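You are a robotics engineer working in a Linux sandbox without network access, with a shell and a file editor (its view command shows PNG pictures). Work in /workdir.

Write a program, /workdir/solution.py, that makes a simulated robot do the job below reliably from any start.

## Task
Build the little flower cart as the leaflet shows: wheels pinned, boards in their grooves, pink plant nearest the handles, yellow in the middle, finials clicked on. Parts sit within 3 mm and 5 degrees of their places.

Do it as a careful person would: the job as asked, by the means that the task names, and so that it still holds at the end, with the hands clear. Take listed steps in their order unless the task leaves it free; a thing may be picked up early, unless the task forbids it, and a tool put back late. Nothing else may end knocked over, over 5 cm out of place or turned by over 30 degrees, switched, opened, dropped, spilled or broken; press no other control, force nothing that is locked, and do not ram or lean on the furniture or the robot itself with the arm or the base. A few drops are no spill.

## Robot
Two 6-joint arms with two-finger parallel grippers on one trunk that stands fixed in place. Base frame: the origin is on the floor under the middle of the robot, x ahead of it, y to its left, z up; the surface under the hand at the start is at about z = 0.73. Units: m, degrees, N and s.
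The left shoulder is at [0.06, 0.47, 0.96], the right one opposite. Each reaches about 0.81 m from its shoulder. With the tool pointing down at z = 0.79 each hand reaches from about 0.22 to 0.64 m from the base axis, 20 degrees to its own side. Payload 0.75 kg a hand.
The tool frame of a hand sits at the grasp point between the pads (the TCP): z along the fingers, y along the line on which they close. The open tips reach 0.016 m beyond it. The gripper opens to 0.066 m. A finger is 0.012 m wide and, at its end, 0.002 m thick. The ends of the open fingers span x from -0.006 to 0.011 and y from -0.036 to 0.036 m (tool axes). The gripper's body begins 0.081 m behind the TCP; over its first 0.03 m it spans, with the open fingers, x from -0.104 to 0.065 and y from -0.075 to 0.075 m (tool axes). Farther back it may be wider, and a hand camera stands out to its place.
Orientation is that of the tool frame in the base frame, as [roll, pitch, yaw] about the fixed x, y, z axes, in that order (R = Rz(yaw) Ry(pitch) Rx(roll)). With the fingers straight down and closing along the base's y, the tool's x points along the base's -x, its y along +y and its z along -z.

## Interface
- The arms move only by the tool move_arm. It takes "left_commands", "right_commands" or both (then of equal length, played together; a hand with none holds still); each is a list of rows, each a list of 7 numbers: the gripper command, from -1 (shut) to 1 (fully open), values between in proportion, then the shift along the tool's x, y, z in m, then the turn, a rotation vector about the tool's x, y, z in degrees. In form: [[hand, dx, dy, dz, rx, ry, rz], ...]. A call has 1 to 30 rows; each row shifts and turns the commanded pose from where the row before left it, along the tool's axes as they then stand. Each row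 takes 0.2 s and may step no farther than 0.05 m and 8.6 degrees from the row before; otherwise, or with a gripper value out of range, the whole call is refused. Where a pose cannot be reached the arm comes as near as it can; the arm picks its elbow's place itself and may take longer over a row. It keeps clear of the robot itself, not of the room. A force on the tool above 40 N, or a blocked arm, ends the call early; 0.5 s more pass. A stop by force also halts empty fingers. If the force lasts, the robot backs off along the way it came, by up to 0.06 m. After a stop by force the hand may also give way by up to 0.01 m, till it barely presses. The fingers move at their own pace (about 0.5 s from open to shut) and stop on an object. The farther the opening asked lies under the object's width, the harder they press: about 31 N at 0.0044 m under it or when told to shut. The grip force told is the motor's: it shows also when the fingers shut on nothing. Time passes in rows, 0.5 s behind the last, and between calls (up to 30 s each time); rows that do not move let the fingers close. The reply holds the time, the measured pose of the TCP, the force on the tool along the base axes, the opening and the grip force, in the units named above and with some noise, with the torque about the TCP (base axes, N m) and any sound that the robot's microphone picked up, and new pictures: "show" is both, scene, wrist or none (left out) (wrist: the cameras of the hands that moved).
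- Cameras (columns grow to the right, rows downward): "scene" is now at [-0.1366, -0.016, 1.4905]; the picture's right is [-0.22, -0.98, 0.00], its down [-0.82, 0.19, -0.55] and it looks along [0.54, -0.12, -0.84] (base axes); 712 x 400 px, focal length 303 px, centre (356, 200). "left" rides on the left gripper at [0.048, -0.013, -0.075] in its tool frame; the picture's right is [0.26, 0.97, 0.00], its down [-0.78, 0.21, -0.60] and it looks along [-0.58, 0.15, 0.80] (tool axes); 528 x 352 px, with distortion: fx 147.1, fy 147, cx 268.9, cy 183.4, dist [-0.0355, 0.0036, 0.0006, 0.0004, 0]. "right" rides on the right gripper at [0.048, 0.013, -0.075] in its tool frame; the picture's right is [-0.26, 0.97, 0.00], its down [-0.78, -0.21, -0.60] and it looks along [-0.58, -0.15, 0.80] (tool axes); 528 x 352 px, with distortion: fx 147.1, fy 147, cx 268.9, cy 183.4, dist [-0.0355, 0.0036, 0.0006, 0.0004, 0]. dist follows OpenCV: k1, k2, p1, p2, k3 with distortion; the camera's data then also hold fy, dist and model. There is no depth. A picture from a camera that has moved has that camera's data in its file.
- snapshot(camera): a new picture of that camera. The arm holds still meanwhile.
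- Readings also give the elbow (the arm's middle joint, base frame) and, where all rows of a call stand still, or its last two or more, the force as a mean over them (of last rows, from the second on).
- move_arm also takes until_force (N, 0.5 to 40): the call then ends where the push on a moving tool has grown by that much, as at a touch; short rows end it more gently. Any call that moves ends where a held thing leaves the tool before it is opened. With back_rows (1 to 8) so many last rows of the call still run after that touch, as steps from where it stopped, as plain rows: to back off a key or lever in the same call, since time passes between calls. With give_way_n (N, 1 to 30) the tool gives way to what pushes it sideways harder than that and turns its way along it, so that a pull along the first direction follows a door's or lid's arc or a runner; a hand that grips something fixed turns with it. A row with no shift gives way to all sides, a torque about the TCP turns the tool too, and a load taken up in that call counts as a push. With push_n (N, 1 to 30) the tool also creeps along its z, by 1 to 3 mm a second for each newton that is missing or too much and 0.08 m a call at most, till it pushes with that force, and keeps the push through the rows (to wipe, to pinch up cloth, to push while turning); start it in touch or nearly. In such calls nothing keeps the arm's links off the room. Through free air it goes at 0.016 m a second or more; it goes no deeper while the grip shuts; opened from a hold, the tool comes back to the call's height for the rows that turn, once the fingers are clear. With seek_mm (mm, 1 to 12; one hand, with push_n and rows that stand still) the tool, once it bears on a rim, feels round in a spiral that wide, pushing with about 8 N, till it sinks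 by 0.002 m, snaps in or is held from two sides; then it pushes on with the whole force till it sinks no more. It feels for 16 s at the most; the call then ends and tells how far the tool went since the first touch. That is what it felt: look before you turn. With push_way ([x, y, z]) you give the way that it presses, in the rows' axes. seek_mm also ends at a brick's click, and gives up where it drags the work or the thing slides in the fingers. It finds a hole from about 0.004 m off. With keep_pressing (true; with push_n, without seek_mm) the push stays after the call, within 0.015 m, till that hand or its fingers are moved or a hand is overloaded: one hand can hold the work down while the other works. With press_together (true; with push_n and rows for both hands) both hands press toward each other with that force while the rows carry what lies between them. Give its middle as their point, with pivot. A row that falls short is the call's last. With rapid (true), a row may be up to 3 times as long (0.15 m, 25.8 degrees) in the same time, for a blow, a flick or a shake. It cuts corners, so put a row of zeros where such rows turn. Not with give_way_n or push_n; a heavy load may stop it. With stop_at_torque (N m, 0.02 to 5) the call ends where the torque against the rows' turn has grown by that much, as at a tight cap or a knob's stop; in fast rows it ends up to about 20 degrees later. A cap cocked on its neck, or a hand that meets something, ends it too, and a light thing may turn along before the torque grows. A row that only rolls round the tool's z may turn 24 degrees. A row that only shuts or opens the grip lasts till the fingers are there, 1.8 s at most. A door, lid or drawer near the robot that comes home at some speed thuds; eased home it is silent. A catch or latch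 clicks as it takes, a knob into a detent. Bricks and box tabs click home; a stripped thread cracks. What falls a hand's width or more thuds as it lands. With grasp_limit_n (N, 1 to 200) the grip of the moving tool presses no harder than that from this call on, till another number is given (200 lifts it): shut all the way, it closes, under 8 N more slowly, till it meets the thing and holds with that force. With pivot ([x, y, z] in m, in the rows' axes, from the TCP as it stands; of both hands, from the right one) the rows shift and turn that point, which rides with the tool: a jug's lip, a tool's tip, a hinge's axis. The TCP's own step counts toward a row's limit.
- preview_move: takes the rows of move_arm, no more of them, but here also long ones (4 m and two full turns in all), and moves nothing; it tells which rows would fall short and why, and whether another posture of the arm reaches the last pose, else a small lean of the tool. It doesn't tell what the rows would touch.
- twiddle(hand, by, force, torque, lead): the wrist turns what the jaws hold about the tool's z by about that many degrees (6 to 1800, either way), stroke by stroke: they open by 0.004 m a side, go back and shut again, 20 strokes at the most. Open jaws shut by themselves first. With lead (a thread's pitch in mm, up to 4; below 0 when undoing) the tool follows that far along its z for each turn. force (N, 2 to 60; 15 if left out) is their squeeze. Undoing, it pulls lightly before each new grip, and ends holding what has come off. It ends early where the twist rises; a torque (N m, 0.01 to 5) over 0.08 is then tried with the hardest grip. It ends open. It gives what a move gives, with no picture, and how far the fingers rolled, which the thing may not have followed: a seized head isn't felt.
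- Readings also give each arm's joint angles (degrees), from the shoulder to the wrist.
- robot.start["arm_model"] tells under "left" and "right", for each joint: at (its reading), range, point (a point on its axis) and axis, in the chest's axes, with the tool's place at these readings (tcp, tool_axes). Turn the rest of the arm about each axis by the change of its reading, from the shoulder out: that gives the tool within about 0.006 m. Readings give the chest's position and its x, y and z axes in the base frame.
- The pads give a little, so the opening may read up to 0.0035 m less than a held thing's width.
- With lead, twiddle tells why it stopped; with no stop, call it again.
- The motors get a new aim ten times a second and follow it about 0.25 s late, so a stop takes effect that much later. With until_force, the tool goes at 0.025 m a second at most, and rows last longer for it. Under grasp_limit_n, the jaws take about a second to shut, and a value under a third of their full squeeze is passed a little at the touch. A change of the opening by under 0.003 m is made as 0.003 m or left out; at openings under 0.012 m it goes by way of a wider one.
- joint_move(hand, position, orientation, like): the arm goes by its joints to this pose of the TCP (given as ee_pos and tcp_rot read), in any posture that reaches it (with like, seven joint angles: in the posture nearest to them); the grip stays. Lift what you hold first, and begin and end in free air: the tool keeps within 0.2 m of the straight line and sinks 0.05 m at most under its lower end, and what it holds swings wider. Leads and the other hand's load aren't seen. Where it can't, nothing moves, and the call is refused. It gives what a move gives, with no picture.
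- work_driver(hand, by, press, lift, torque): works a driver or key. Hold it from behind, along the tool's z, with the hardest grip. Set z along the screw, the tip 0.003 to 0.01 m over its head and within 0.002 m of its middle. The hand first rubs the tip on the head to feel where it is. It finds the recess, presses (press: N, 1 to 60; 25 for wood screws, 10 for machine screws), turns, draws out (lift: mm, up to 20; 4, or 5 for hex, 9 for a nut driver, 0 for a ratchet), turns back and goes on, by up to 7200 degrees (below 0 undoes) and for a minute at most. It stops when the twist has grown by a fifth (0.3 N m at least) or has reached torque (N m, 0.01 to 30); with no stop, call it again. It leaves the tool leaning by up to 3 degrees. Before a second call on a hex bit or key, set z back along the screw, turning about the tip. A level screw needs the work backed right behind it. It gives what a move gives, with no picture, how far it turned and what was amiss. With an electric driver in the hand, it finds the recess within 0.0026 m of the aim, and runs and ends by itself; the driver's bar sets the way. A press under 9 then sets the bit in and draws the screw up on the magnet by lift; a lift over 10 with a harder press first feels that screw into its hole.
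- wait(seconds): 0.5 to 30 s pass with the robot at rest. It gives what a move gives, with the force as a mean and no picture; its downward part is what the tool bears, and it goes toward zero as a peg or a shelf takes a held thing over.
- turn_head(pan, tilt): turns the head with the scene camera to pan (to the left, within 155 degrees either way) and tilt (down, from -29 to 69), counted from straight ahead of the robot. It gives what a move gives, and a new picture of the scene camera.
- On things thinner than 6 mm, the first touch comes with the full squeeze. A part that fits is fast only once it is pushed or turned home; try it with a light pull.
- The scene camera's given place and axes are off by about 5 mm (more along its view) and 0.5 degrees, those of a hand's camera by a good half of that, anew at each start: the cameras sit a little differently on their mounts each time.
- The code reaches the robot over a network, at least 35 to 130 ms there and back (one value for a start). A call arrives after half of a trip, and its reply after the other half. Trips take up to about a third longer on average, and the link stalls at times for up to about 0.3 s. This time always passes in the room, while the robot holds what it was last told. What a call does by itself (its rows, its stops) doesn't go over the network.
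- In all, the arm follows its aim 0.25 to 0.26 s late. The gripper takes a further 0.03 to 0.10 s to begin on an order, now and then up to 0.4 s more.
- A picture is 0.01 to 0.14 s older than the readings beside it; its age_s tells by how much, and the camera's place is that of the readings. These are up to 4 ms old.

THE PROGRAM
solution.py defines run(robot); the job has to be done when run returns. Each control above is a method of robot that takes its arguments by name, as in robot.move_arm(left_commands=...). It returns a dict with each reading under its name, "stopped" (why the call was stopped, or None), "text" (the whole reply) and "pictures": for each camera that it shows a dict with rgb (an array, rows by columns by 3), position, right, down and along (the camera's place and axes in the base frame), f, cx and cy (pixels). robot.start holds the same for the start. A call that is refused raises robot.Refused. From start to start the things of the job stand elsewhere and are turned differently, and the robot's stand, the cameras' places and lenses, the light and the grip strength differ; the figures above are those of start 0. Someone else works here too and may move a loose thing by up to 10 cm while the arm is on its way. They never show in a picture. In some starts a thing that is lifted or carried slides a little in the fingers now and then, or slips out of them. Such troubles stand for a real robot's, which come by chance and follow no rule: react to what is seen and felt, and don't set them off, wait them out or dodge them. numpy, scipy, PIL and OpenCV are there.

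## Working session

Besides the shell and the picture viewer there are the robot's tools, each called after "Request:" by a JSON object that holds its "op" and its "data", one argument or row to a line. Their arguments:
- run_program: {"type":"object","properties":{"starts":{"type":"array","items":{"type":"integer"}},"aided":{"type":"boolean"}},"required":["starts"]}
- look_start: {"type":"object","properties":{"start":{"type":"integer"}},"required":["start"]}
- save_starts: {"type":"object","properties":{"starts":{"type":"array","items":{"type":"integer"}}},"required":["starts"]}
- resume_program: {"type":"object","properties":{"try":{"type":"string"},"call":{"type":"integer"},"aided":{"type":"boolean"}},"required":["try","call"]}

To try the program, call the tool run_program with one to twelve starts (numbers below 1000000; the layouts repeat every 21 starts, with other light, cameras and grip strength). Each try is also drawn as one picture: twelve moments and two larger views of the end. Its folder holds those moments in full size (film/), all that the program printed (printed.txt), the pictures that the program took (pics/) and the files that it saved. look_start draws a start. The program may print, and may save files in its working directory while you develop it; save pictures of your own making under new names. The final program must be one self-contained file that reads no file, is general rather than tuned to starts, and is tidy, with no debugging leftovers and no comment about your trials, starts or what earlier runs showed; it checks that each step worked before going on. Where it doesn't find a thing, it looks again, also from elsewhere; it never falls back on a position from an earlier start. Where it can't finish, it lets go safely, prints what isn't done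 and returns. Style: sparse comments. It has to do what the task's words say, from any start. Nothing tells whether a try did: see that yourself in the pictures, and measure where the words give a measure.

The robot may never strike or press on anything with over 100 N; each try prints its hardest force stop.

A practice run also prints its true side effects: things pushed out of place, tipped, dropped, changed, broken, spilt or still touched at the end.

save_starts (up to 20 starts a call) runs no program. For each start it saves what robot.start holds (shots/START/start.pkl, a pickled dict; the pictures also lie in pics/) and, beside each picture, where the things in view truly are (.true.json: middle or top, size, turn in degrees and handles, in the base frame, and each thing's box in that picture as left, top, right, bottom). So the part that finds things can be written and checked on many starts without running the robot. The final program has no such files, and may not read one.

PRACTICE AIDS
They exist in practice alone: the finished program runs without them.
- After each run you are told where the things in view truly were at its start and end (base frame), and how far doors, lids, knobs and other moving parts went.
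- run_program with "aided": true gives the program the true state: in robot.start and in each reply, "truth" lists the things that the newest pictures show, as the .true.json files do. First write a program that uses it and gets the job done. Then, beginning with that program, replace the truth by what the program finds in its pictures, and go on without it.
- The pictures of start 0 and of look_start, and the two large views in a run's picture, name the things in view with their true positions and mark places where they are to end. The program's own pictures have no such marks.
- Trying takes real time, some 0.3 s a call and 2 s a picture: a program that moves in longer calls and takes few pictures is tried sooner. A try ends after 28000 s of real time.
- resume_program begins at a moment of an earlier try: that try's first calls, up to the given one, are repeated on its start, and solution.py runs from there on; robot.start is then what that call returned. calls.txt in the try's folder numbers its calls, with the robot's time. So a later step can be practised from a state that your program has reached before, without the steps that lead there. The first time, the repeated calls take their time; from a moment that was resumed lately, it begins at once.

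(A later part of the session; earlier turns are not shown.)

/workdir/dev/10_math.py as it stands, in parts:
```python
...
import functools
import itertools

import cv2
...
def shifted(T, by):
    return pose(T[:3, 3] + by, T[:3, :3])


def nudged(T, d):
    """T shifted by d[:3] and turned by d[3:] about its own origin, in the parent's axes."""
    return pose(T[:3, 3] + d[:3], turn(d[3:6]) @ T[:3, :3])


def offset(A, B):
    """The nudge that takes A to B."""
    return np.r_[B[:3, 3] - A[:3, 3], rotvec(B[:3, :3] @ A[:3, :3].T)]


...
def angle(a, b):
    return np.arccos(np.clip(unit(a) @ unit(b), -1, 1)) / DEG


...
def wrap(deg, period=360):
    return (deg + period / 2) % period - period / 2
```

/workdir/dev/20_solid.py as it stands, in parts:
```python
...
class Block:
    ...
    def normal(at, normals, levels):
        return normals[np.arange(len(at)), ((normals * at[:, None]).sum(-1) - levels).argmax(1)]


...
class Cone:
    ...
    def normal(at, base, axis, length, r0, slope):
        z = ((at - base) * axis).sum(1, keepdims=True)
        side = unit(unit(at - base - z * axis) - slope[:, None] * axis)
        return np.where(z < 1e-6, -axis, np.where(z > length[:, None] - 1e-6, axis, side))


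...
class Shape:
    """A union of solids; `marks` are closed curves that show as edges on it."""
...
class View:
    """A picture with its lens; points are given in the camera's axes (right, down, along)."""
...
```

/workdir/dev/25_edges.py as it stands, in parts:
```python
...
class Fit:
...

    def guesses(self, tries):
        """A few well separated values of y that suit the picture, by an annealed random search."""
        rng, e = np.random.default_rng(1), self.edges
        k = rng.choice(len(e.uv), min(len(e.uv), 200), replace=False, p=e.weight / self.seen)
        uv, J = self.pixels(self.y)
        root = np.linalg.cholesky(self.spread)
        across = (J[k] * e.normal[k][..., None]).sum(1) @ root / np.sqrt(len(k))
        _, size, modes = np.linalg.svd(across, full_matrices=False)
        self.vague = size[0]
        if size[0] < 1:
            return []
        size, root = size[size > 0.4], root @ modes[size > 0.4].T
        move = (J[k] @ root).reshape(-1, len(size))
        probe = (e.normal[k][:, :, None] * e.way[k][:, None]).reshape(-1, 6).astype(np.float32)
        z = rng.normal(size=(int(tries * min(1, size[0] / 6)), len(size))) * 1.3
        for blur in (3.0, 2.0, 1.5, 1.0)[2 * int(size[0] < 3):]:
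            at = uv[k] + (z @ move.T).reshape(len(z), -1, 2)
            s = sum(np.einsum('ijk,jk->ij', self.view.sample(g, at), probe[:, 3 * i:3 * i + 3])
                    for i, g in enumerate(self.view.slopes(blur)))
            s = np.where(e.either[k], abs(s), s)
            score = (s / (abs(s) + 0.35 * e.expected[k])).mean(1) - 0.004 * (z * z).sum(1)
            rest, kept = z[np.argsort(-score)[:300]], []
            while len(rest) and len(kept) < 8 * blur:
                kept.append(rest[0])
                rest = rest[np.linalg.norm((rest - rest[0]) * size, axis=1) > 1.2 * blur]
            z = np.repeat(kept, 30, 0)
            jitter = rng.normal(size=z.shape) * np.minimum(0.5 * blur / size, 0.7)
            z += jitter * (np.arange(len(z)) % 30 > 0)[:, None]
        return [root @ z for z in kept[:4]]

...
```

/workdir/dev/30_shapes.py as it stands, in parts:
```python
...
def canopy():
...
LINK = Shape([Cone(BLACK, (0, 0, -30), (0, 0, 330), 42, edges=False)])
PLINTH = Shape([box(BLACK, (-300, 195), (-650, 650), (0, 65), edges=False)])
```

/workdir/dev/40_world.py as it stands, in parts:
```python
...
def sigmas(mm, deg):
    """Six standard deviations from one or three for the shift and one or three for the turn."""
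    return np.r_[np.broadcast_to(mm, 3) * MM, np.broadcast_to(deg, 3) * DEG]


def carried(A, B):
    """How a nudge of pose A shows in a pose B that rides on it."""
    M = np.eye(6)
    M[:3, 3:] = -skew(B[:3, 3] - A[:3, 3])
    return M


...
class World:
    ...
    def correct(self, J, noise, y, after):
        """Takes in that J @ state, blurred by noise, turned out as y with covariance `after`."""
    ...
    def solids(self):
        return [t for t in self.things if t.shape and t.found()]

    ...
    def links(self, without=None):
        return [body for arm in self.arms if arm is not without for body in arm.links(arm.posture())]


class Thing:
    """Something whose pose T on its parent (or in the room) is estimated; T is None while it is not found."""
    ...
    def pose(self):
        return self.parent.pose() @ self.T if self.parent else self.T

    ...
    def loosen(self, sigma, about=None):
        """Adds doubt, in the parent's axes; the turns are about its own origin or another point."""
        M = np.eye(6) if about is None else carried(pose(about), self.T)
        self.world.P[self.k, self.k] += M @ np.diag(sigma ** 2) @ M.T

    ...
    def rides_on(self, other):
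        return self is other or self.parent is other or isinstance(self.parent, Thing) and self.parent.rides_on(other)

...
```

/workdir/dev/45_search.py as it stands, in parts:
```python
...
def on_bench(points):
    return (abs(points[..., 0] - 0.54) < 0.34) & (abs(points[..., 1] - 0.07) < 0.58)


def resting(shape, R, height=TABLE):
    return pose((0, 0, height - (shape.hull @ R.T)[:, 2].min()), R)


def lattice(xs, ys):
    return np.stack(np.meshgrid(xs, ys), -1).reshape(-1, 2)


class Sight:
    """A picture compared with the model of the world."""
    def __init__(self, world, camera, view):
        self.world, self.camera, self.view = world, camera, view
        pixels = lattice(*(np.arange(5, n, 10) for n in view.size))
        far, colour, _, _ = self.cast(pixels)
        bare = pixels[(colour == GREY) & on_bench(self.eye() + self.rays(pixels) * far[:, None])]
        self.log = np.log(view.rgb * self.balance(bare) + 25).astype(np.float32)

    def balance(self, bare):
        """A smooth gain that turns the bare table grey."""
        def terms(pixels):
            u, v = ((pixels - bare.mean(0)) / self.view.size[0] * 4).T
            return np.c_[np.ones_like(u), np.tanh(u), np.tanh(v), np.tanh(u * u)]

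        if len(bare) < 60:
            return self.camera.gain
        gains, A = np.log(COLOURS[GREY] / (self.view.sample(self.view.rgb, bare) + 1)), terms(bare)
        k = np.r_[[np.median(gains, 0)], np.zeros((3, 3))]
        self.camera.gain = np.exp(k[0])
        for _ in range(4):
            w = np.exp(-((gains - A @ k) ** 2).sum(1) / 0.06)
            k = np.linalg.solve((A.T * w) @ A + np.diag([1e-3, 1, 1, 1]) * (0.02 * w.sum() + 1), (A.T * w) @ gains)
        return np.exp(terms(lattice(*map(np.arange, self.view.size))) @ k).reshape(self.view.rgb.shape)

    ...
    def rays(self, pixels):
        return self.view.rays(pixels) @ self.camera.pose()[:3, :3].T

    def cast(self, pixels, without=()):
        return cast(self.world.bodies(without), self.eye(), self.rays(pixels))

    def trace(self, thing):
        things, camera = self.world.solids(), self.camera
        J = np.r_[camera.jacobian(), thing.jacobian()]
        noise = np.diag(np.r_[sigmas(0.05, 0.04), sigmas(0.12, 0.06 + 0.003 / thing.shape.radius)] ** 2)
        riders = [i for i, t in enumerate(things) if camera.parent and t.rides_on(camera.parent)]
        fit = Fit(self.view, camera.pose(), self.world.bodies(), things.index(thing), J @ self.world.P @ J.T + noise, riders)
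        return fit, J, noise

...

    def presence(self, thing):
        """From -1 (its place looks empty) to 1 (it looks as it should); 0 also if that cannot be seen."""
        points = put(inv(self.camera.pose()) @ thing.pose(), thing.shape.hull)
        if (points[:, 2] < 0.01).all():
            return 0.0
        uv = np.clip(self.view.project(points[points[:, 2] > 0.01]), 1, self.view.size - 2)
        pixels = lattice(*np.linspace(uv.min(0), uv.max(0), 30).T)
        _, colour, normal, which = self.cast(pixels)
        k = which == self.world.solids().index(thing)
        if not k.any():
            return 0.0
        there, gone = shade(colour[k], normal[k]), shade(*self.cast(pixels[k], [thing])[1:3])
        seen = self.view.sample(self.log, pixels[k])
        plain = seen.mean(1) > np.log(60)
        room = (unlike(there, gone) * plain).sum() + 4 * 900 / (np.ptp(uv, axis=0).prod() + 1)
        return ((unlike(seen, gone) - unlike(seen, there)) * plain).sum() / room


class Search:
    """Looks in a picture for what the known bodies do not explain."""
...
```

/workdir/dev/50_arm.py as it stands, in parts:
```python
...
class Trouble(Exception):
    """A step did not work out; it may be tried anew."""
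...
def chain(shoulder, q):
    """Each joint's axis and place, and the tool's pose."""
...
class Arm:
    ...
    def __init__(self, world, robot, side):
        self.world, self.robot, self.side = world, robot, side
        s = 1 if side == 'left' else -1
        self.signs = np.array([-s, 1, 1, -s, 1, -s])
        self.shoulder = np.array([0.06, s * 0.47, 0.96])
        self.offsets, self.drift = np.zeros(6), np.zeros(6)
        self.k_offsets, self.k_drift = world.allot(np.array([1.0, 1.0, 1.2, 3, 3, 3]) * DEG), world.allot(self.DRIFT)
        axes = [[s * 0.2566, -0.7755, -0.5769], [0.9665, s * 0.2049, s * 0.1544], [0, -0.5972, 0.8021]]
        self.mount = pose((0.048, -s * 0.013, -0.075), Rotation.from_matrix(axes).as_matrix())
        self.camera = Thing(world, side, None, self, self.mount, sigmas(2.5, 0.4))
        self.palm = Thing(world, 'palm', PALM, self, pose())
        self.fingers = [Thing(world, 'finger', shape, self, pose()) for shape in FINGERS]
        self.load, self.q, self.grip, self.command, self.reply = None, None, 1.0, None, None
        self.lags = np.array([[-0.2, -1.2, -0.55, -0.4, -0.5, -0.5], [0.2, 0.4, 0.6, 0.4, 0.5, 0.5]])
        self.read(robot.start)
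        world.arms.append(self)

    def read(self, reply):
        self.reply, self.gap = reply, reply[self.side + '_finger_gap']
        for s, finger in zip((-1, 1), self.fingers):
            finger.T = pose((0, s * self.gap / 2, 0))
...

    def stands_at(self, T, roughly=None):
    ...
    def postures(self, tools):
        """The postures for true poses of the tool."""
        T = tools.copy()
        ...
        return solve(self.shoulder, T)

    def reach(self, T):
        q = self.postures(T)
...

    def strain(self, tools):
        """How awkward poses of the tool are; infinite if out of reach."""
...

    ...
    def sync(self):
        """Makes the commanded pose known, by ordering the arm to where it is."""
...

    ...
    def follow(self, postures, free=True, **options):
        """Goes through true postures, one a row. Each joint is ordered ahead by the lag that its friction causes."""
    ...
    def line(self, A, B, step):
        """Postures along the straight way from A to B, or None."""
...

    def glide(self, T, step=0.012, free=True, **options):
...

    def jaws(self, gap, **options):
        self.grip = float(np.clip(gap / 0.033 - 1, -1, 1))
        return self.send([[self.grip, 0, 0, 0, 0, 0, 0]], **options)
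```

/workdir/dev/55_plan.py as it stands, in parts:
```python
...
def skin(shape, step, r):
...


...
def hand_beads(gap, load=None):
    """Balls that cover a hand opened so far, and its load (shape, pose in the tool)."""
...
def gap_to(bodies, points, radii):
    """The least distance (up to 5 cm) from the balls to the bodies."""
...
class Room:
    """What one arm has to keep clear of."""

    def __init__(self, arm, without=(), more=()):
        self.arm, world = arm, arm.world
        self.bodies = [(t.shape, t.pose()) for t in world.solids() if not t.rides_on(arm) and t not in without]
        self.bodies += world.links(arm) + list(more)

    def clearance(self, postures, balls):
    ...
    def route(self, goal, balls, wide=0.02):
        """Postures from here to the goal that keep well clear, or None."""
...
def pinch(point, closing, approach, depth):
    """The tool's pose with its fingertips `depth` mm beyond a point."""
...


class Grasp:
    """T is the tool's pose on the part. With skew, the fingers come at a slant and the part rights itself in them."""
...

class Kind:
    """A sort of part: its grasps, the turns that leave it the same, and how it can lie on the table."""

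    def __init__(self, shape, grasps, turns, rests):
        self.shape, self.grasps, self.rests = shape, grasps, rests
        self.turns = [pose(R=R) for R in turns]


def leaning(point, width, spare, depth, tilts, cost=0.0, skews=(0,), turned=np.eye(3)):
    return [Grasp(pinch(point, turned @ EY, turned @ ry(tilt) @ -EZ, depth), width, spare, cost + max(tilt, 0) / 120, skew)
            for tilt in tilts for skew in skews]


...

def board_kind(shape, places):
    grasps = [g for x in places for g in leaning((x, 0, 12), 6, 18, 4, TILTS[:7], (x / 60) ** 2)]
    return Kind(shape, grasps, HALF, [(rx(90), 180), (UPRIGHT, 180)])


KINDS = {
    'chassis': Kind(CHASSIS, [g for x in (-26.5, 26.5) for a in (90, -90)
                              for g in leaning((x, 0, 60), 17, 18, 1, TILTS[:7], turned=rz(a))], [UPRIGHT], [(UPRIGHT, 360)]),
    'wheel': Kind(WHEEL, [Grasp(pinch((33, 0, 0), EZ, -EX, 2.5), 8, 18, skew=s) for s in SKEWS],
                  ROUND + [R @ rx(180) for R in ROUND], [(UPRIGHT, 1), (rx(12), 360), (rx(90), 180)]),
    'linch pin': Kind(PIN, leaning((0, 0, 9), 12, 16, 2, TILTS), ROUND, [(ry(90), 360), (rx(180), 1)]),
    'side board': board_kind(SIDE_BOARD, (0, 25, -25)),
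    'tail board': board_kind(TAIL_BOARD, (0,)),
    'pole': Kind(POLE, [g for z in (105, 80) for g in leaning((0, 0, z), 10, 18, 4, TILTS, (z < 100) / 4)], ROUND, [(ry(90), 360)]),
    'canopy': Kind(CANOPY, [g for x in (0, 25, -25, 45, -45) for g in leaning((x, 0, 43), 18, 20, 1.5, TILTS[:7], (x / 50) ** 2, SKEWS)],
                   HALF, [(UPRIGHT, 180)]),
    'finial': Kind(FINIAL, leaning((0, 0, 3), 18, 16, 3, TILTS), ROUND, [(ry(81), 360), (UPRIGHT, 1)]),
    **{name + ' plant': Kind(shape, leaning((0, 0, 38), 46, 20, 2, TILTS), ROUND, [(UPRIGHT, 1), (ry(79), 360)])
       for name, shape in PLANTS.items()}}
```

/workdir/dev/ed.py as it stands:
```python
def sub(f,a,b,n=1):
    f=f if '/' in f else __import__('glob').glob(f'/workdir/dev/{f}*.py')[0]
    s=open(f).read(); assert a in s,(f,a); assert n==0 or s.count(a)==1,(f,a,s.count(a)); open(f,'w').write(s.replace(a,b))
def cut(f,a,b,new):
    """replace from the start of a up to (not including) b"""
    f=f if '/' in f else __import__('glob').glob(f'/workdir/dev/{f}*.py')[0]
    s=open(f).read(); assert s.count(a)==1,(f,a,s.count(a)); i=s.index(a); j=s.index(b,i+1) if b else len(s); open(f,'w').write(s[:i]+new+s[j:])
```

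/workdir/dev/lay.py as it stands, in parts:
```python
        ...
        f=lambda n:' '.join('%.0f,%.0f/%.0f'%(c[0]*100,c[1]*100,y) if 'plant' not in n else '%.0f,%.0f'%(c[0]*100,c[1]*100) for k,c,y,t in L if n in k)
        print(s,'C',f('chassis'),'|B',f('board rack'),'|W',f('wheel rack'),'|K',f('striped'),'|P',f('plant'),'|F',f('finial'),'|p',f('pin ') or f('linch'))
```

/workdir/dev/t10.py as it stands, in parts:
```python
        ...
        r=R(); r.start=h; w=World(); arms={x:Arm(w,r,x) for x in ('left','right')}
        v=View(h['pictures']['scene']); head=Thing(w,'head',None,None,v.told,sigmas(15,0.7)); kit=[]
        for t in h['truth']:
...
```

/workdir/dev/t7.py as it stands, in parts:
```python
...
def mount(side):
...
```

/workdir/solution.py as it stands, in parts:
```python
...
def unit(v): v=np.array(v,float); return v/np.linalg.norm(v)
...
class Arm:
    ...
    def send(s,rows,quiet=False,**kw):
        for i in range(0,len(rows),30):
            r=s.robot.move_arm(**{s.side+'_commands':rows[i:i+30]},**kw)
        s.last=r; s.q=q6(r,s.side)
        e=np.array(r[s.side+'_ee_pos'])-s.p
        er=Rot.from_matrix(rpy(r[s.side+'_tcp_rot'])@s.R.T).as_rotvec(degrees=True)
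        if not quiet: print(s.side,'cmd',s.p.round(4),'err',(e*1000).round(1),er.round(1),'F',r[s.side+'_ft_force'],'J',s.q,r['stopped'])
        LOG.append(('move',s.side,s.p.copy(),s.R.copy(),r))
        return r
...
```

```bash
cd /workdir; cat > /tmp/e.py <<'E'
exec(open('/workdir/dev/ed.py').read())
sub('10',"import itertools\n","import heapq\nimport itertools\n")
cut('45',"        pixels = lattice(*(np.arange(5, n, 10)","    def balance",'''
    @functools.cached_property
    def log(self):
        pixels = lattice(*(np.arange(5, n, 10) for n in self.view.size))
        far, colour, _, _ = self.cast(pixels)
        bare = pixels[(colour == GREY) & on_bench(self.eye() + self.rays(pixels) * far[:, None])]
        return np.log(self.view.rgb * self.balance(bare) + 25).astype(np.float32)

''')
sub('25','''    def guesses(self''','''    def foreseen(self):
        """The covariance that a good picture would leave."""
        J = (self.pixels(self.y)[1] * self.edges.normal[..., None]).sum(1)
        return np.linalg.inv(self.firm + (J.T * self.edges.weight / (1 + self.seen / 150)) @ J)

    def guesses(self''')
sub('55','''    def __init__(self, arm, without=(), more=()):
        self.arm, world = arm, arm.world
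        self.bodies = [(t.shape, t.pose()) for t in world.solids() if not t.rides_on(arm) and t not in without]
        self.bodies += world.links(arm) + list(more)
''','''    def __init__(self, arm, without=(), more=(), alone=False):
        self.arm, world = arm, arm.world
        without = [arm, *without, *(world.arms if alone else ())]
        self.bodies = [(t.shape, t.pose()) for t in world.solids() if not any(map(t.rides_on, without))]
        self.bodies += [*more, (BEYOND, pose()), *(() if alone else world.links(arm))]
''')
sub('30',"PLINTH =","BEYOND = Shape([box(UNKNOWN, (200, 900), (s * 520, s * 900), (730, 850)) for s in (-1, 1.25)])\nPLINTH =")
cut('55','class Kind:','def leaning','''class Kind:
    """A sort of part: its grasps, the turns that leave it the same, how it can lie, and the points that go in first."""

    def __init__(self, shape, grasps, turns, rests, tips):
        self.shape, self.grasps, self.rests, self.tips = shape, grasps, rests, np.multiply(tips, MM)
        self.turns, self.costs = np.array([pose(R=R) for R in turns]), np.array([g.cost for g in grasps])
        self.taking = self.turns @ np.array([g.T for g in grasps])[:, None]
        self.holding = self.turns @ np.array([g.held for g in grasps])[:, None]


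''')
cut('55','def board_kind',None,'''def board_kind(shape, places):
    grasps = [g for x in places for g in leaning((x, 0, 12), 6, 18, 4, TILTS[:7], (x / 60) ** 2)]
    return Kind(shape, grasps, HALF, [(rx(90), 180), (UPRIGHT, 180)], [(s * shape.high[0] / MM, 0, -19) for s in (-1, 1)])


KINDS = {
    'chassis': Kind(CHASSIS, [g for x in (-26.5, 26.5) for a in (90, -90)
                              for g in leaning((x, 0, 60), 17, 18, 1, TILTS[:7], turned=rz(a))],
                    [UPRIGHT], [(UPRIGHT, 360)], [(0, 0, 0)]),
    'wheel': Kind(WHEEL, [Grasp(pinch((33, 0, 0), EZ, -EX, 2.5), 8, 18, skew=s) for s in SKEWS],
                  ROUND + [R @ rx(180) for R in ROUND], [(rx(12), 360), (rx(90), 180)], [(0, 0, -11), (0, 0, 11)]),
    'linch pin': Kind(PIN, leaning((0, 0, 9), 12, 16, 2, TILTS), ROUND, [(ry(90), 360), (rx(180), 1)], [(0, 0, -19)]),
    'side board': board_kind(SIDE_BOARD, (0, 25, -25)),
    'tail board': board_kind(TAIL_BOARD, (0,)),
    'pole': Kind(POLE, [g for z in (105, 80) for g in leaning((0, 0, z), 10, 18, 4, TILTS, (z < 100) / 4)],
                 ROUND, [(ry(90), 360)], [(0, 0, 0)]),
    'canopy': Kind(CANOPY, [g for x in (0, 25, -25, 45, -45) for g in leaning((x, 0, 43), 18, 20, 1.5, TILTS[:7], (x / 50) ** 2, SKEWS)],
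                   HALF, [(UPRIGHT, 180)], [(-109, 0, 33), (109, 0, 33)]),
    'finial': Kind(FINIAL, leaning((0, 0, 3), 18, 16, 3, TILTS), ROUND, [(ry(81), 360), (UPRIGHT, 1)], [(0, 0, -12)]),
    **{name + ' plant': Kind(shape, leaning((0, 0, 38), 46, 20, 2, TILTS), ROUND, [(UPRIGHT, 1), (ry(79), 360)], [(0, 0, 0)])
       for name, shape in PLANTS.items()}}


class Slot:
    """A part's place on the cart (mm): it goes in against the direction `out`, by `depth` from the first touch."""

    def __init__(self, name, place, depth, clear=12, R=UPRIGHT, out=EZ):
        self.name, self.T, self.out = name, pose(np.multiply(place, MM), R), out
        self.depth, self.clear, self.part = depth * MM, clear * MM, None


def leaflet_steps():
    sides = (-1, 1)
    return [*(Slot('wheel', (40, s * 62.5, 39), 40.5, 8, rx(90), s * EY) for s in sides),
            *(Slot('linch pin', (40, s * 80.8, 45), 19) for s in sides),
            Slot('tail board', (-90, 0, 75), 34, R=rz(90)),
            *(Slot('side board', (0, s * 42, 75), 34) for s in sides),
            *(Slot(name + ' plant', (x, 0, 56), 8, 45) for name, x in zip(PLANTS, (-53, 0, 53))),
            *(Slot('pole', (s * 109, 0, 56), 24, 30) for s in sides),
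            Slot('canopy', (0, 0, 153), 24),
            *(Slot('finial', (s * 109, 0, 214), 8) for s in sides)]


# ---------------------------------------------------------------- choosing arm and grasp

BACK = 0.04


class Site:
    """A pose at which a part is taken or put; `out` is the shift that takes it clear of there."""

    def __init__(self, part, T, out, taking=False):
        self.part, self.T, self.out, self.taking = part, T, out, taking
        self.tools = T @ (part.kind.taking if taking else part.kind.holding)
        self.costs, self.checked = {}, set()

    def cost(self, arm):
        """For each grasp and turn; what the hand would hit counts only once it is checked."""
        if arm not in self.costs:
            self.costs[arm] = np.full(self.tools.shape[:2], np.inf)
            down = self.tools[..., 2, 2] < -0.35
            self.costs[arm][down] = sum(arm.strain(T) for T in self.stops(self.tools[down])) / 3
        return self.costs[arm]

    def stops(self, tools):
        return tools, tools @ pose((0, 0, -BACK)), pose(self.out) @ tools

    def check(self, arm, g, turn):
        if (arm, g, turn) in self.checked:
            return True
        self.checked.add((arm, g, turn))
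        part, grasp = self.part, self.part.kind.grasps[g]
        at, backed, lifted = arm.postures(np.array(self.stops(self.tools[g, turn])))
        itself = [] if part.shape is CHASSIS else [(part.shape, self.T)]
        gap = min(Room(arm, [part], itself, True).clearance(np.linspace(at, backed, 3), hand_beads(grasp.opening)),
                  Room(arm, [part], (), True).clearance(np.linspace(at, lifted, 4)[1:], hand_beads(grasp.width)))
        self.costs[arm][g, turn] += np.inf if gap < -0.001 else (max(0.004 - gap, 0) / 0.003) ** 2
        return False


class InHand(Site):
    def __init__(self, arm):
        self.part, self.holder = arm.load, arm

    def cost(self, arm):
        return np.array([[0 if arm is self.holder and g is arm.grasp else np.inf] for g in self.part.kind.grasps])

    def check(self, arm, g, turn):
        return True


class Move:
    """The cheapest way for an arm to bring a part from one site to another."""

    def __init__(self, arm, source, target):
        self.arm, self.source, self.target, self.part = arm, source, target, source.part
        kind, tables = self.part.kind, (source.cost(arm), target.cost(arm))
        costs = kind.costs + tables[0].min(1) + tables[1].min(1)
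        self.g = costs.argmin()
        self.cost, self.grasp, self.picks = costs[self.g], kind.grasps[self.g], [t[self.g].argmin() for t in tables]
        self.turns = kind.turns[self.picks]

    def checked(self):
        return all(site.check(self.arm, self.g, turn) for site, turn in zip((self.source, self.target), self.picks))


def cheapest(arms, routes):
    """The moves of the best among routes (extra cost, [(source, target), ...])."""
    heap = sorted((extra, i) for i, (extra, _) in enumerate(routes))
    while heap:
        bound, i = heapq.heappop(heap)
        moves = [min((Move(arm, *leg) for arm in arms), key=lambda m: m.cost) for leg in routes[i][1]]
        cost = routes[i][0] + sum(m.cost for m in moves)
        if cost <= bound + 1e-9 and all(m.checked() for m in moves):
            return moves
        if cost < 40:
            heapq.heappush(heap, (cost, i))
    raise Trouble('no hand can get at it')


def viewpoints(arm, target, near, far):
    """Poses of the tool whose camera shows a point, with the directions of view."""
    rng, n = np.random.default_rng(2), 4000
    R = Rotation.from_euler('ZYZ', rng.random((n, 3)) * (360, 62, 360) + (0, 118, 0), degrees=True).as_matrix()
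    ray, distance = unit(np.c_[rng.uniform(-0.9, 0.1, n), rng.uniform(-0.3, 0.3, n), np.ones(n)]), rng.uniform(near, far, n)
    tools = np.tile(np.eye(4), (n, 1, 1))
    tools[:, :3, :3] = R
    tools[:, :3, 3] = target - np.einsum('nij,nj->ni', R, arm.mount[:3, 3] + ray * distance[:, None])
    return tools, np.einsum('nij,nj->ni', R, ray), distance
''')
sub('50',"self.load, self.q, self.grip, self.command, self.reply = None, None, 1.0, None, None","self.load = self.grasp = self.q = self.command = None\n        self.grip, self.view = 1.0, View(robot.start['pictures'][side])")
sub('50','''    def jaws(self''','''    def miss(self, T, points):
        """How far points on the tool are from where they would be at the pose T."""
        return put(T, points) - put(self.pose(), points)

    def settle(self, T, within=0.001, step=0.012):
        for _ in range(4):
            self.glide(T, step)
            if np.linalg.norm(self.miss(T, PAD)) < within:
                break

    def jaws(self''')
E
python /tmp/e.py
cat > dev/60_eyes.py <<'E'


# ---------------------------------------------------------------- finding and watching the parts

ON_TABLE = sigmas((10, 10, 0.1), (0.05, 0.05, 5))
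RACKED = {'wheel rack': [(name, (x, y, z), R) for y in (-30, 30) for name, x, z, R in
                         (('wheel', -45, 52, rx(90)), ('pole', 65, 6, UPRIGHT), ('linch pin', 15, 27, UPRIGHT))],
          'board rack': [(name, (0, y, 25), UPRIGHT) for name, y in (('side board', -50), ('side board', 0), ('tail board', 50))]}


class Part(Thing):
    def __init__(self, world, name, kind=None):
        self.kind, self.inspected = kind or KINDS[name], False
        super().__init__(world, name, self.kind.shape)

    def middle(self):
        return put(self.pose(), self.shape.centre)

    def lift(self):
        """The shift that takes it out of its rack or off the table."""
        return EZ * (0.02 + (self.parent.shape.high[2] + TABLE - put(self.pose(), self.shape.hull)[:, 2].min() if self.parent else 0))


class Eyes:
    def __init__(self, robot):
        self.robot, self.world = robot, World()
        world = self.world
        self.arms = [Arm(world, robot, side) for side in ('left', 'right')]
        self.head = Thing(world, 'scene')
        Thing(world, 'plinth', PLINTH, T=pose((0, 0, TABLE)))
        self.leaflet = Thing(world, 'leaflet', LEAFLET, T=pose((0.76, 0.1, TABLE)))
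        self.racks = [Part(world, name, Kind(shape, KINDS['pole'].grasps, [UPRIGHT], [(UPRIGHT, 360)], []))
                      for name, shape in (('wheel rack', WHEEL_RACK), ('board rack', BOARD_RACK))]
        self.parts = [Part(world, name) for name in ('canopy', 'chassis', *(c + ' plant' for c in PLANTS), 'finial', 'finial')]
        self.cart = self.parts[1]
        for rack in self.racks:
            for name, place, R in RACKED[rack.name]:
                self.parts.append(Part(world, name))
                self.parts[-1].set(rack, pose(np.multiply(place, MM), R), sigmas((0.7, 0.7, 0.3), 1))

    def other(self, arm):
        return self.arms[arm is self.arms[0]]

    def loose(self):
        return [p for p in self.racks + self.parts if p.parent is None]

    def go(self, arm, posture, more=()):
        load = arm.load and (arm.load.shape, arm.load.T)
        way = None if posture is None else Room(arm, more=more).route(posture, hand_beads(arm.gap, load))
        if way is None:
            raise Trouble(f'no free way for the {arm.side} arm')
        arm.follow(way)

    def park(self, arm, more=()):
        posture = arm.reach(pose(arm.shoulder * (1, 1.17, 1) + (0.24, 0, 0.09), ry(180)))
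        if abs(posture - arm.posture()).max() > 5:
            self.go(arm, posture, more)

    def sight(self, arm=None):
        camera = arm.camera if arm else self.head
        if arm:
            reply = self.robot.wait(seconds=0.5)
            for each in self.arms:
                each.read(reply)
        view = View(self.robot.snapshot(camera=camera.name)['pictures'][camera.name])
        if camera.T is None:
            camera.set(None, view.told, sigmas(5, 0.5))
        return Sight(self.world, camera, view)

    def look(self, arm, count=2):
        """A picture from a hand, with the camera's place set right by the fingers and the large things in it."""
        sight = self.sight(arm)
        for finger in () if arm.load else arm.fingers:
            sight.fit(finger)
        marks = [(sight.trace(p)[0].seen, i, p) for i, p in enumerate(self.loose()) if p.found() and p.shape.radius > 0.09]
        sight.anchors = [p for seen, _, p in sorted(marks, reverse=True)[:count] if seen > 15 and sight.fit(p).good]
        return sight

    def find(self, part, sight, near=None):
        """Searches a picture for a part on the table."""
        riders = [(p.shape, p.T) for p in self.parts if p.parent is part]
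        part.parent = part.T = None
        found = Search(sight).find([(part.shape, pose())] + riders, part.kind.rests, near)
        for quality, T in found[:2]:
            trials = []
            for U in (T, T @ pose(R=rz(180)))[:1 + (part is self.cart)]:
                part.set(None, U, ON_TABLE)
                trials.append((sight.trace(part)[0].run(1000).score, U))
            part.set(None, max(trials, key=lambda trial: trial[0])[1], ON_TABLE)
            if part.shape.radius < 0.05:
                part.loosen(sigmas(0, (0, 0, 15)))
            if (sight.fit(part).good or sight.camera is self.head) and sight.presence(part) + quality > 0.25:
                part.inspected = sight.camera is not self.head
                return True
        part.T = None
        return False

    def overview(self):
        """Checks from the head that the loose things are where they were, and searches for the others."""
        for arm in self.arms:
            self.park(arm)
        sight = self.sight()
        for part in self.loose():
            if part.found() and sight.presence(part) < -0.1:
                part.T = None
        for part in self.loose():
            if not part.found():
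                self.find(part, sight)
        return sight

    def views(self, arm, target, near, far, room, cost):
        """Postures with a free view of a point: the best for each of eight sides."""
        tools, ways, distance = viewpoints(arm, target, near, far)
        cost = cost(ways) + arm.strain(tools) * 0.4 + distance / 0.03
        sides, balls, found = np.arctan2(ways[:, 1], ways[:, 0]) // (np.pi / 4), hand_beads(arm.gap), []
        for side in np.unique(sides):
            k = np.flatnonzero((sides == side) & (cost < np.inf))
            for i in k[np.argsort(cost[k])][:25]:
                free = cast(room.bodies, target - ways[i] * distance[i], ways[i:i + 1])[0][0] > distance[i] - 0.03
                if free and room.clearance([arm.postures(tools[i])], balls) > 0.018:
                    found.append((cost[i], arm.postures(tools[i])))
                    break
        return sorted(found, key=lambda view: view[0])

    def peer(self, point, arms=None, near=0.14, far=0.3):
        """A look at a point from above, with the hand that gets there best."""
        views = [(cost, i, posture) for i, arm in enumerate(self.arms) if arm in (arms or self.arms) and not arm.load
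                 for cost, posture in self.views(arm, point, near, far, Room(arm, alone=True), lambda ways: 6 * ways[:, 2])]
        if not views:
            raise Trouble('no hand gets a view')
        _, i, posture = min(views, key=lambda view: view[0])
        self.park(self.arms[1 - i])
        self.go(self.arms[i], posture)
        return self.look(self.arms[i], 4)

    def foresee(self, arm, posture, part):
        """The doubt about the part's tips against the cart that a picture from this posture would leave."""
        world, kept = self.world, (arm.q, arm.drift, self.world.P.copy(), None)
        arm.stands_at(chain(arm.shoulder, posture - arm.offsets)[2])
        for thing in self.cart, part:
            fit, J, noise = Sight(world, arm.camera, arm.view).trace(thing)
            world.correct(J, noise, np.zeros(12), fit.foreseen())
        doubt = self.doubt(part)
        arm.q, arm.drift, world.P, arm.known = kept
        return doubt

    def doubt(self, part):
        T, spread = part.pose(), part.doubt(self.cart)
        return np.sqrt(np.mean([np.trace(M @ spread @ M.T) for M in (carried(T, pose(p))[:3] for p in put(T, part.kind.tips))]))

    def watch(self, arm, part, sweep):
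        """Brings the free hand to where its camera tells most about the other hand's load."""
        other = self.other(arm)
        moving = [(t.shape, shifted(t.pose(), by)) for t in (part, arm.palm, *arm.fingers) for by in sweep]
        target = put(part.pose(), part.kind.tips).mean(0) + sweep[0] / 3
        views = self.views(other, target, 0.1, 0.26, Room(other, more=moving), lambda ways: -2 * ways[:, 2])
        for _, _, posture in sorted((self.foresee(other, q, part) / 0.0001 + cost / 6, i, q) for i, (cost, q) in enumerate(views)):
            try:
                return self.go(other, posture)
            except Halted:
                raise
            except Trouble:
                continue

    def survey(self):
        slab = [(Shape([box(UNKNOWN, (200, 900), (-600, 600), (730, 900))]), pose())]
        for arm in self.arms:
            arm.sync()
            self.park(arm, slab)
        self.robot.turn_head(pan=0, tilt=42)
        self.leaflet.T = None
        sight = self.overview()
        found = Search(sight).find([(Shape([box(WHITE, (0, 3), (-210, 210), (0, 60))]), pose()), (LEAFLET, pose())], [(UPRIGHT, 1)])
        found = [T for _, T in found if T[0, 3] > 0.68] + [pose((0.75, 0.1, TABLE))]
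        self.leaflet.set(None, found[0], sigmas((15, 25, 0.1), (0.05, 2, 2)))
        sight.fit(self.leaflet)
        for arm, rack in zip(self.arms, self.racks[::-1]):
            for thing, near in ((self.cart, 0.24), (rack, 0.2), (rack, 0.14)):
                if thing.found():
                    sight = self.peer(thing.middle(), [arm], near)
                    for part in self.parts:
                        if part.found() and part.shape.radius < 0.09 and sight.trace(part)[0].seen > 8:
                            sight.fit(part)
        for part in self.parts:
            if part.name == 'linch pin' and sight.presence(part) < 0.1:
                part.parent = part.T = None

    def inspect(self, part):
        """Makes sure of a part on the table from close by; searches the table if it is not there."""
        for attempt in range(3):
            if not part.found():
                self.overview()
            if part.found():
                place = part.middle()
                if self.find(part, self.peer(place), place):
                    return
        for y, x in itertools.product((-0.15, -0.33, 0.05, 0.25, 0.45), (0.33, 0.5, 0.66)):
            if self.find(part, self.peer(np.array([x, y, TABLE]), near=0.2)):
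                return
        raise Trouble(f'the {part.name} is not to be seen')
E
cat > dev/70_job.py <<'E'


# ---------------------------------------------------------------- the job

class Job(Eyes):
    def __init__(self, robot):
        super().__init__(robot)
        self.slots, self.station = leaflet_steps(), None

    def source(self, part):
        return InHand(part.parent) if part.parent in self.arms else Site(part, part.pose(), part.lift(), True)

    def zone(self, T):
        """The room that the cart and the work on it take up."""
        return Shape([box(UNKNOWN, (-168, 128), (-62, 62), (0, 100)), box(UNKNOWN, (-10, 90), (-130, 130), (0, 100))]), T

    def spots(self, part, keep_free, count):
        """Bare places on the table that are easy to reach, with their costs."""
        points = np.c_[lattice(np.arange(0.25, 0.58, 0.02), np.arange(-0.4, 0.5, 0.02)), np.full(17 * 45, TABLE + 0.01)]
        bodies = Room(self.arms[0], [part], keep_free, True).bodies
        room = np.min([shape.distance(put(inv(T), points)) for shape, T in bodies], 0) - part.shape.radius
        cost = (np.hypot(points[:, 0] - 0.33, abs(points[:, 1]) - 0.25) / 0.12) ** 2 + (np.minimum(room - 0.04, 0) / 0.02) ** 2
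        cost[room < 0.005] = np.inf
        spots = []
        while len(spots) < count and cost.min() < np.inf:
            spots.append((cost.min(), points[cost.argmin()] * (1, 1, 0)))
            cost[np.linalg.norm(points - points[cost.argmin()], axis=1) < 0.07] = np.inf
        return spots

    def resting_sites(self, part, keep_free, count):
        rests = part.kind.rests[:1] if 'plant' in part.name else part.kind.rests
        return [(cost, Site(part, T, EZ * 0.025), Site(part, T, EZ * 0.02, True))
                for cost, spot in self.spots(part, keep_free, count) for R, period in rests for yaw in range(0, period, 20)
                for T in [shifted(resting(part.shape, rz(yaw) @ R), spot)]]

    def slot_site(self, part, slot):
        cart = self.cart.pose()
        return Site(part, cart @ slot.T, cart[:3, :3] @ slot.out * (slot.depth + slot.clear))

    def take(self, move):
        arm, part, grasp = move.arm, move.part, move.grasp
        part.T = part.T @ move.turns[0]

        def aim(back):
            return part.pose() @ grasp.T @ pose((0, 0, -back))

        self.park(self.other(arm))
        self.go(arm, arm.reach(aim(BACK + 0.01)) if arm.reach(aim(BACK + 0.01)) is not None else arm.reach(aim(BACK)))
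        arm.jaws(grasp.opening)
        for back in (0.018, 0):
            (part.parent or part).loosen(ON_TABLE / 8)
            sight = self.look(arm)
            if not (part in sight.anchors or sight.fit(part).good) or sight.presence(part) < 0:
                part.inspected = False
                raise Trouble(f'the {part.name} is not where it was')
            arm.settle(aim(back), 0.002 if back else 0.001, 0.006)
        arm.jaws(0)
        holder, out = part.parent, move.source.out
        if not -0.0045 < arm.gap - grasp.width < 0.003 + abs(grasp.skew) * 0.0003:
            self.let_go(arm, grasp)
            part.inspected = False
            raise Trouble(f'missed the {part.name}')
        d = offset(pose(PAD), inv(arm.pose()) @ aim(0) @ pose(PAD)) * (1, 0, 1, 0, 1, 0)
        part.set(arm, nudged(pose(PAD), d) @ pose(-PAD) @ inv(grasp.held), sigmas((1, 0.3, 0.8), (1.5, 3, 1.5)), PAD)
        arm.load, arm.grasp = part, grasp
        if holder:
            holder.loosen(ON_TABLE / 5)
        arm.glide(shifted(arm.pose(), out), 0.006, False)

    def let_go(self, arm, grasp):
        arm.load = None
        arm.jaws(grasp.opening)
        arm.glide(arm.pose() @ pose((0, 0, -BACK)), 0.008)

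    def set_down(self, arm, goal):
        part = arm.load
        self.look(arm).fit(part)
        for height in (0.005, -0.001):
            arm.glide(shifted(goal, EZ * height) @ inv(part.T), 0.004, height > 0)
        part.set(None, shifted(goal, (part.pose() - goal)[:3, 3] * (1, 1, 0)), ON_TABLE / 3)
        self.let_go(arm, arm.grasp)
        self.look(arm).fit(part)

    def carry(self, move):
        if move.arm.load is None:
            self.take(move)
        goal = move.target.T @ move.turns[1]
        self.go(move.arm, move.arm.reach(shifted(goal, move.target.out) @ inv(move.part.T)))
        return goal

    def way_to(self, station):
        d = offset(self.cart.pose(), station)
        return [nudged(self.cart.pose(), d * k) for k in np.linspace(0, 1, 3 + int(abs(d[5]) * 8 + np.linalg.norm(d[:3]) * 40))]

    def choose_station(self):
        """Where both hands can work on the cart, and to which it can be brought past the racks and the canopy."""
        fixed = [(p.shape, p.pose()) for p in self.racks + self.parts if p.found() and (p.parent or p.shape.radius > 0.09) and p is not self.cart]
        outline, zone, best = skin(CHASSIS, 0.03, 0), skin(self.zone(None)[0], 0.03, 0), (np.inf, None)
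        for x, y, yaw in itertools.product((0.35, 0.365, 0.38), np.arange(-4, 5) / 100, (-90, -80, -100, -70, -110, 90, 80, 100)):
            cost = ((x - 0.35) / 0.02) ** 2 + (y / 0.03) ** 2 + (wrap(yaw - 90, 180) / 12) ** 2 + 3 * (yaw > 0)
            T = pose((x, y, TABLE), rz(yaw))
            cost += abs(offset(self.cart.pose(), T)[5])
            if cost < best[0]:
                points = np.concatenate([put(U, outline[:, :3]) for U in self.way_to(T)[1:]] + [put(T, zone[:, :3])])
                best = min(best, (cost + (max(0.012 - gap_to(fixed, points, np.zeros(len(points))), 0) / 0.004) ** 2, T), key=lambda b: b[0])
        return best[1]

    def bring_cart(self):
        """Sets aside what stands in the way and shifts the chassis, just above the table, to where it is built."""
        self.station = self.choose_station()
        keep_free = [(CHASSIS, T) for T in self.way_to(self.station)] + [self.zone(self.station)]
        for part in self.loose():
            if part.found() and part.shape.radius < 0.09 and gap_to(keep_free, part.middle()[None], np.array([part.shape.radius])) < 0.005:
                if not part.inspected:
                    self.inspect(part)
                source = self.source(part)
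                move, = cheapest(self.arms, [(cost, [(source, site)]) for cost, site, _ in self.resting_sites(part, keep_free, 10)])
                self.set_down(move.arm, self.carry(move))
        lift = EZ * 0.005
        move, = cheapest(self.arms, [(0, [(Site(self.cart, self.cart.pose(), lift, True), Site(self.cart, self.station, lift))])])
        self.take(move)
        move.arm.glide(shifted(self.station, lift) @ inv(self.cart.T), 0.008, False)
        self.set_down(move.arm, self.station)

    def plan(self, slot):
        parts = [p for p in self.parts if p.name == slot.name and p.parent is not self.cart]
        parts = [p for p in parts if p.parent in self.arms] or parts
        for part in parts:
            if part.parent is None and not (part.found() and part.inspected):
                self.inspect(part)
        routes = []
        for part in parts:
            source, target = self.source(part), self.slot_site(part, slot)
            routes.append((0, [(source, target)]))
            if part.shape.radius < 0.03 or 'plant' in part.name:
                routes += [(4 + cost, [(source, down), (up, target)])
                           for cost, down, up in self.resting_sites(part, [self.zone(self.cart.pose())], 6)]
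        return cheapest(self.arms, routes)

    def measure(self, arm):
        """Looks at the load and the cart with both hands' cameras."""
        self.cart.loosen(ON_TABLE / 10)
        for each in arm, self.other(arm):
            sight = self.sight(each)
            if sight.fit(self.cart).good:
                sight.fit(arm.load)

    def insert(self, arm, slot, spin):
        part, cart = arm.load, self.cart

        def out():
            return cart.pose()[:3, :3] @ slot.out

        def aim(height):
            return shifted(cart.pose() @ slot.T @ spin, out() * height) @ inv(part.T)

        def state():
            miss = arm.miss(aim(0), put(part.T, part.kind.tips))
            height = -miss @ out()
            return height.mean(), np.linalg.norm(miss + height[:, None] * out(), axis=1).max()

        cart.loosen(ON_TABLE / 10)
        self.look(arm).fit(part)
        self.watch(arm, part, [-out() * (slot.depth + slot.clear), -out() * slot.clear])
        self.measure(arm)
        for attempt in range(8):
            arm.settle(aim(slot.depth + 0.006))
            self.measure(arm)
            height = slot.depth + 0.006
            while height > -0.001:
                height = max(height - (0.002 if height > slot.depth - 0.006 else 0.006), -0.001)
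                arm.glide(aim(height), 0.003, height > slot.depth)
                if state()[0] > height + 0.004:
                    break
            part.loosen(sigmas(1, 1.5), PAD)
            self.measure(arm)
            if state()[0] < 0.002:
                break
        else:
            raise Trouble(f'the {part.name} does not go in')
        part.set(cart, slot.T @ spin, sigmas(1, 1.5))
        slot.part = part
        self.let_go(arm, arm.grasp)
        cart.loosen(ON_TABLE / 5)
        for each in arm, self.other(arm):
            self.look(each).fit(part)

    def fill(self, slot):
        while slot.part is None:
            move, *more = self.plan(slot)
            goal = self.carry(move)
            if more:
                self.set_down(move.arm, goal)
            else:
                self.insert(move.arm, slot, move.turns[1])

    def steps(self):
        return [self.survey, self.bring_cart] + [functools.partial(self.fill, slot) for slot in self.slots]


def run(robot):
    job = Job(robot)
    for step in job.steps():
        step()
E
cat > dev/wrap.py <<'E'

# ======================================================================== development only
import pickle, time, os, sys, traceback, glob
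from PIL import Image
class Spy:
    Refused = Exception
    def __init__(s, robot, n=0): s.robot, s.n, s.start, s.t, s.Refused, s.truth = robot, n, robot.start, 0, robot.Refused, {}
    def __getattr__(s, name):
        if name.startswith('__'): raise AttributeError(name)
        def call(**k):
            s.n += 1; r = getattr(s.robot, name)(**k); s.t = r.get('time', s.t)
            if r.get('stopped'): note('STOP', r['stopped'])
            snd = [l for l in r.get('text', '').split('\n') if 'sound' in l.lower() or 'heard' in l.lower() or 'microphone' in l.lower()]
            if snd: note('SOUND', snd)
            return r
        return call
    def __getstate__(s): return {'n': s.n}
SPY = None; T0 = time.process_time()
def note(*a): print('#%d %.0fs' % (SPY.n, SPY.t), *a, file=LOGF, flush=True)
def show(T): return '[%.1f %.1f %.1f | %.1f %.1f %.1f]' % (*T[:3, 3] * 1000, *Rotation.from_matrix(T[:3, :3]).as_euler('xyz', degrees=True))
def mm(v): return np.array2string(np.asarray(v) * 1000, precision=1, suppress_small=True, separator=',').replace(' ', '').replace('\n', '')
def traced(cls, name, after):
    f = getattr(cls, name)
    def g(self, *a, **k):
        r = f(self, *a, **k); after(r, self, *a, **k); return r
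    setattr(cls, name, g)
def before(cls, name, pre):
    f = getattr(cls, name)
    def g(self, *a, **k):
        pre(self, *a, **k); return f(self, *a, **k)
    setattr(cls, name, g)
CUR = {'sight': None}
def flush():
    s = CUR['sight']; CUR['sight'] = None
    if s is None: return
    print('  @%d %s:' % (s.n, s.camera.name), ' '.join(s.lines), file=LOGF, flush=True)
    sc = 2; im = cv2.resize(s.view.rgb.clip(0, 255).astype(np.uint8), None, fx=sc, fy=sc, interpolation=cv2.INTER_CUBIC)
    for uv, nn, res in s.Es:
        for k, (p, n) in enumerate(zip(uv, nn)):
            t = np.array([n[1], -n[0]]) * 0.5; a = ((p + 0.5 - t) * sc - 0.5) * 16; b = ((p + 0.5 + t) * sc - 0.5) * 16
            col = (0, 255, 255) if res is None else ((0, 255, 0) if abs(res[k]) < 0.5 else (255, 255, 0) if abs(res[k]) < 1.0 else (255, 0, 255))
            cv2.line(im, tuple(int(x) for x in a), tuple(int(x) for x in b), col, 1, cv2.LINE_AA, 4)
    Image.fromarray(im[::-1, ::-1] if s.camera.name != 'scene' else im).save('o%04d.jpg' % s.n, quality=88)
def new_sight(r, self, arm=None):
    flush(); r.n, r.lines, r.Es = SPY.n, [], []; CUR['sight'] = r
    if SAVE_STATES: pickle.dump(pack(self), open('s%04d.pkl' % SPY.n, 'wb'))
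def on_fit(f, s, thing):
    s.lines.append('%s%s %.2f/%.0f' % ('' if f.good else '!', thing.name.split()[0][:6], f.match, f.seen) + ('' if thing.name == 'finger' else '~%.1f' % (1000 * np.linalg.norm(f.y[6:9] - (carried(f.cam, f.bodies[f.wanted][1]) @ f.y[:6])[:3]))))
    if f.seen > 2: s.Es.append((f.pixels(f.y)[0], f.edges.normal, np.where(f.like > 0.04, f.miss, 9) if f.good else None))
traced(Eyes, 'sight', new_sight); traced(Sight, 'fit', on_fit)
traced(Sight, 'presence', lambda r, s, t: s.lines.append('(%s %.2f)' % (t.name.split()[0][:6], r)) if hasattr(s, 'lines') else 0)
traced(Eyes, 'find', lambda r, s, part, *a, **k: note('find', part.name, r and show(part.pose())))
before(Job, 'take', lambda s, m: (flush(), note('TAKE', m.part.name, m.arm.side, 'cost %.1f g%d skew %d' % (m.cost, m.g, m.grasp.skew), show(m.part.pose()), 'tilt %.0f %.0f' % tuple(angle(x.tools[m.g, t][:3, 2], -EZ) for x, t in zip((m.source, m.target), m.picks)))))
traced(Arm, 'jaws', lambda r, a, gap, **k: note('gap %.1f' % (a.gap * 1000)) if gap == 0 else 0)
traced(Arm, 'glide', lambda r, a, T, *x, **k: note('glide', a.side[0], 'miss', mm(a.miss(T, PAD)), 'F', np.round(r[a.side + '_ft_force']).astype(int).tolist()) if VERBOSE else 0)
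traced(Job, 'measure', lambda r, s, arm, *a: (flush(), note('measure', show(inv(s.cart.pose()) @ arm.load.pose()), 'tips', mm(put(inv(s.cart.pose()) @ arm.load.pose(), arm.load.kind.tips)), 'doubt %.2f' % (s.doubt(arm.load) * 1000))))
class Pack(pickle.Pickler):
    def persistent_id(s, o): return NAMES.get(id(o))
class Unpack(pickle.Unpickler):
    def persistent_load(s, k): return SHARED[k] if k != 'robot' else SPY
SHARED = {k: v for k, v in list(globals().items()) if isinstance(v, (Shape, type)) and getattr(v, '__module__', __name__) == Shape.__module__}
SHARED.update({'F%d' % i: v for i, v in enumerate(FINGERS)}); SHARED.update({'P' + k: v for k, v in PLANTS.items()}); SHARED.update({'K' + k: v for k, v in KINDS.items()})
SHARED.update({'G%s%d' % (k, i): g for k, v in KINDS.items() for i, g in enumerate(v.grasps)})
NAMES = {id(v): k for k, v in SHARED.items()}
def pack(job):
    import io
    def enc(o):
        if id(o) in NAMES: return ('@', NAMES[id(o)])
        if o is SPY: return ('@', 'robot')
        if isinstance(o, View): return ('@', 'view', o.f, o.c, o.dist, o.size)
        if isinstance(o, Kind): return ('@', 'none')
        if type(o).__name__ in SHARED and not isinstance(o, type):
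            if id(o) not in objs:
                objs[id(o)] = None; objs[id(o)] = (type(o).__name__, {k: enc(v) for k, v in vars(o).items() if k not in ('reply',)})
            return ('@', 'obj', id(o))
        if isinstance(o, list): return [enc(x) for x in o]
        if isinstance(o, dict): return {k: enc(v) for k, v in o.items()}
        return o
    objs = {}; root = enc(job); return root, objs
def unpack(data):
    root, objs = data; made = {k: object.__new__(SHARED[v[0]]) for k, v in objs.items()}
    def dec(o):
        if isinstance(o, tuple) and len(o) > 1 and isinstance(o[0], str) and o[0] == '@':
            if o[1] == 'obj': return made[o[2]]
            if o[1] == 'view': v = object.__new__(View); v.f, v.c, v.dist, v.size = o[2:]; return v
            return SPY if o[1] == 'robot' else None if o[1] == 'none' else SHARED[o[1]]
        if isinstance(o, list): return [dec(x) for x in o]
        if isinstance(o, dict): return {k: dec(v) for k, v in o.items()}
        return o
    for k, v in objs.items(): made[k].__dict__.update(dec(v[1]))
    for o in made.values():
        if type(o).__name__ == 'Part' and o.kind is None: o.kind = Kind(o.shape, KINDS['pole'].grasps, [UPRIGHT], [(UPRIGHT, 360)], [])
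    return dec(root)
def run(robot):
    global SPY, LOGF
    LOGF = open('log.txt', 'w'); SPY = Spy(robot, RESUME[0] if RESUME else 0); first = 0
    if RESUME:
        job, first = unpack(RESUME[2]), RESUME[1]
        if HOOK: HOOK(job)
    else: job = Job(SPY)
    try:
        for i, step in enumerate(job.steps()):
            if i < first: continue
            if i > LAST: break
            flush(); note('STEP', i, 'cpu %.0f' % (time.process_time() - T0)); pickle.dump((SPY.n, i, pack(job)), open('ck%02d.pkl' % i, 'wb'))
            step() if not hasattr(job, 'persist') else job.persist(step)
        else: i += 1
        pickle.dump((SPY.n, i, pack(job)), open('ck%02d.pkl' % i, 'wb'))
        flush(); note('END', i); print('ended at step', i)
    except Exception:
        flush(); note(traceback.format_exc()); print('failed in step', i, traceback.format_exc()[-300:])
E
cat > dev/build.py <<'E'
"""build.py [final] [last=N] [resume=RUN:STEP] [verbose=1] [hook=file] [states=1]"""
import sys,glob,pickle,base64,zlib
o=dict(a.split('=') if '=' in a else (a,1) for a in sys.argv[1:])
src=''.join(open(f).read() for f in sorted(glob.glob('/workdir/dev/[0-9][0-9]_*.py')))
if 'final' not in o:
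    src+=open('/workdir/dev/wrap.py').read()+'\nLAST=%s; VERBOSE=%s; SAVE_STATES=%s; RESUME=HOOK=None\n'%(o.get('last',99),o.get('verbose',0),o.get('states',0))
    if 'resume' in o:
        r,s=o['resume'].split(':'); f=glob.glob(f'/workdir/runs/{r}*/ck{int(s):02d}.pkl')[0]; b=open(f,'rb').read()
        print(f,'call',pickle.loads(b)[0]); src+='import base64,zlib\nRESUME=pickle.loads(zlib.decompress(base64.b64decode(%r)))\n'%base64.b64encode(zlib.compress(b))
    if 'hook' in o: src+=open(o['hook']).read()
compile(src,'solution.py','exec'); open('/workdir/solution.py','w').write(src)
E
python dev/build.py last=1 verbose=1 && python -c "import solution"
```

```text
(no output)
```

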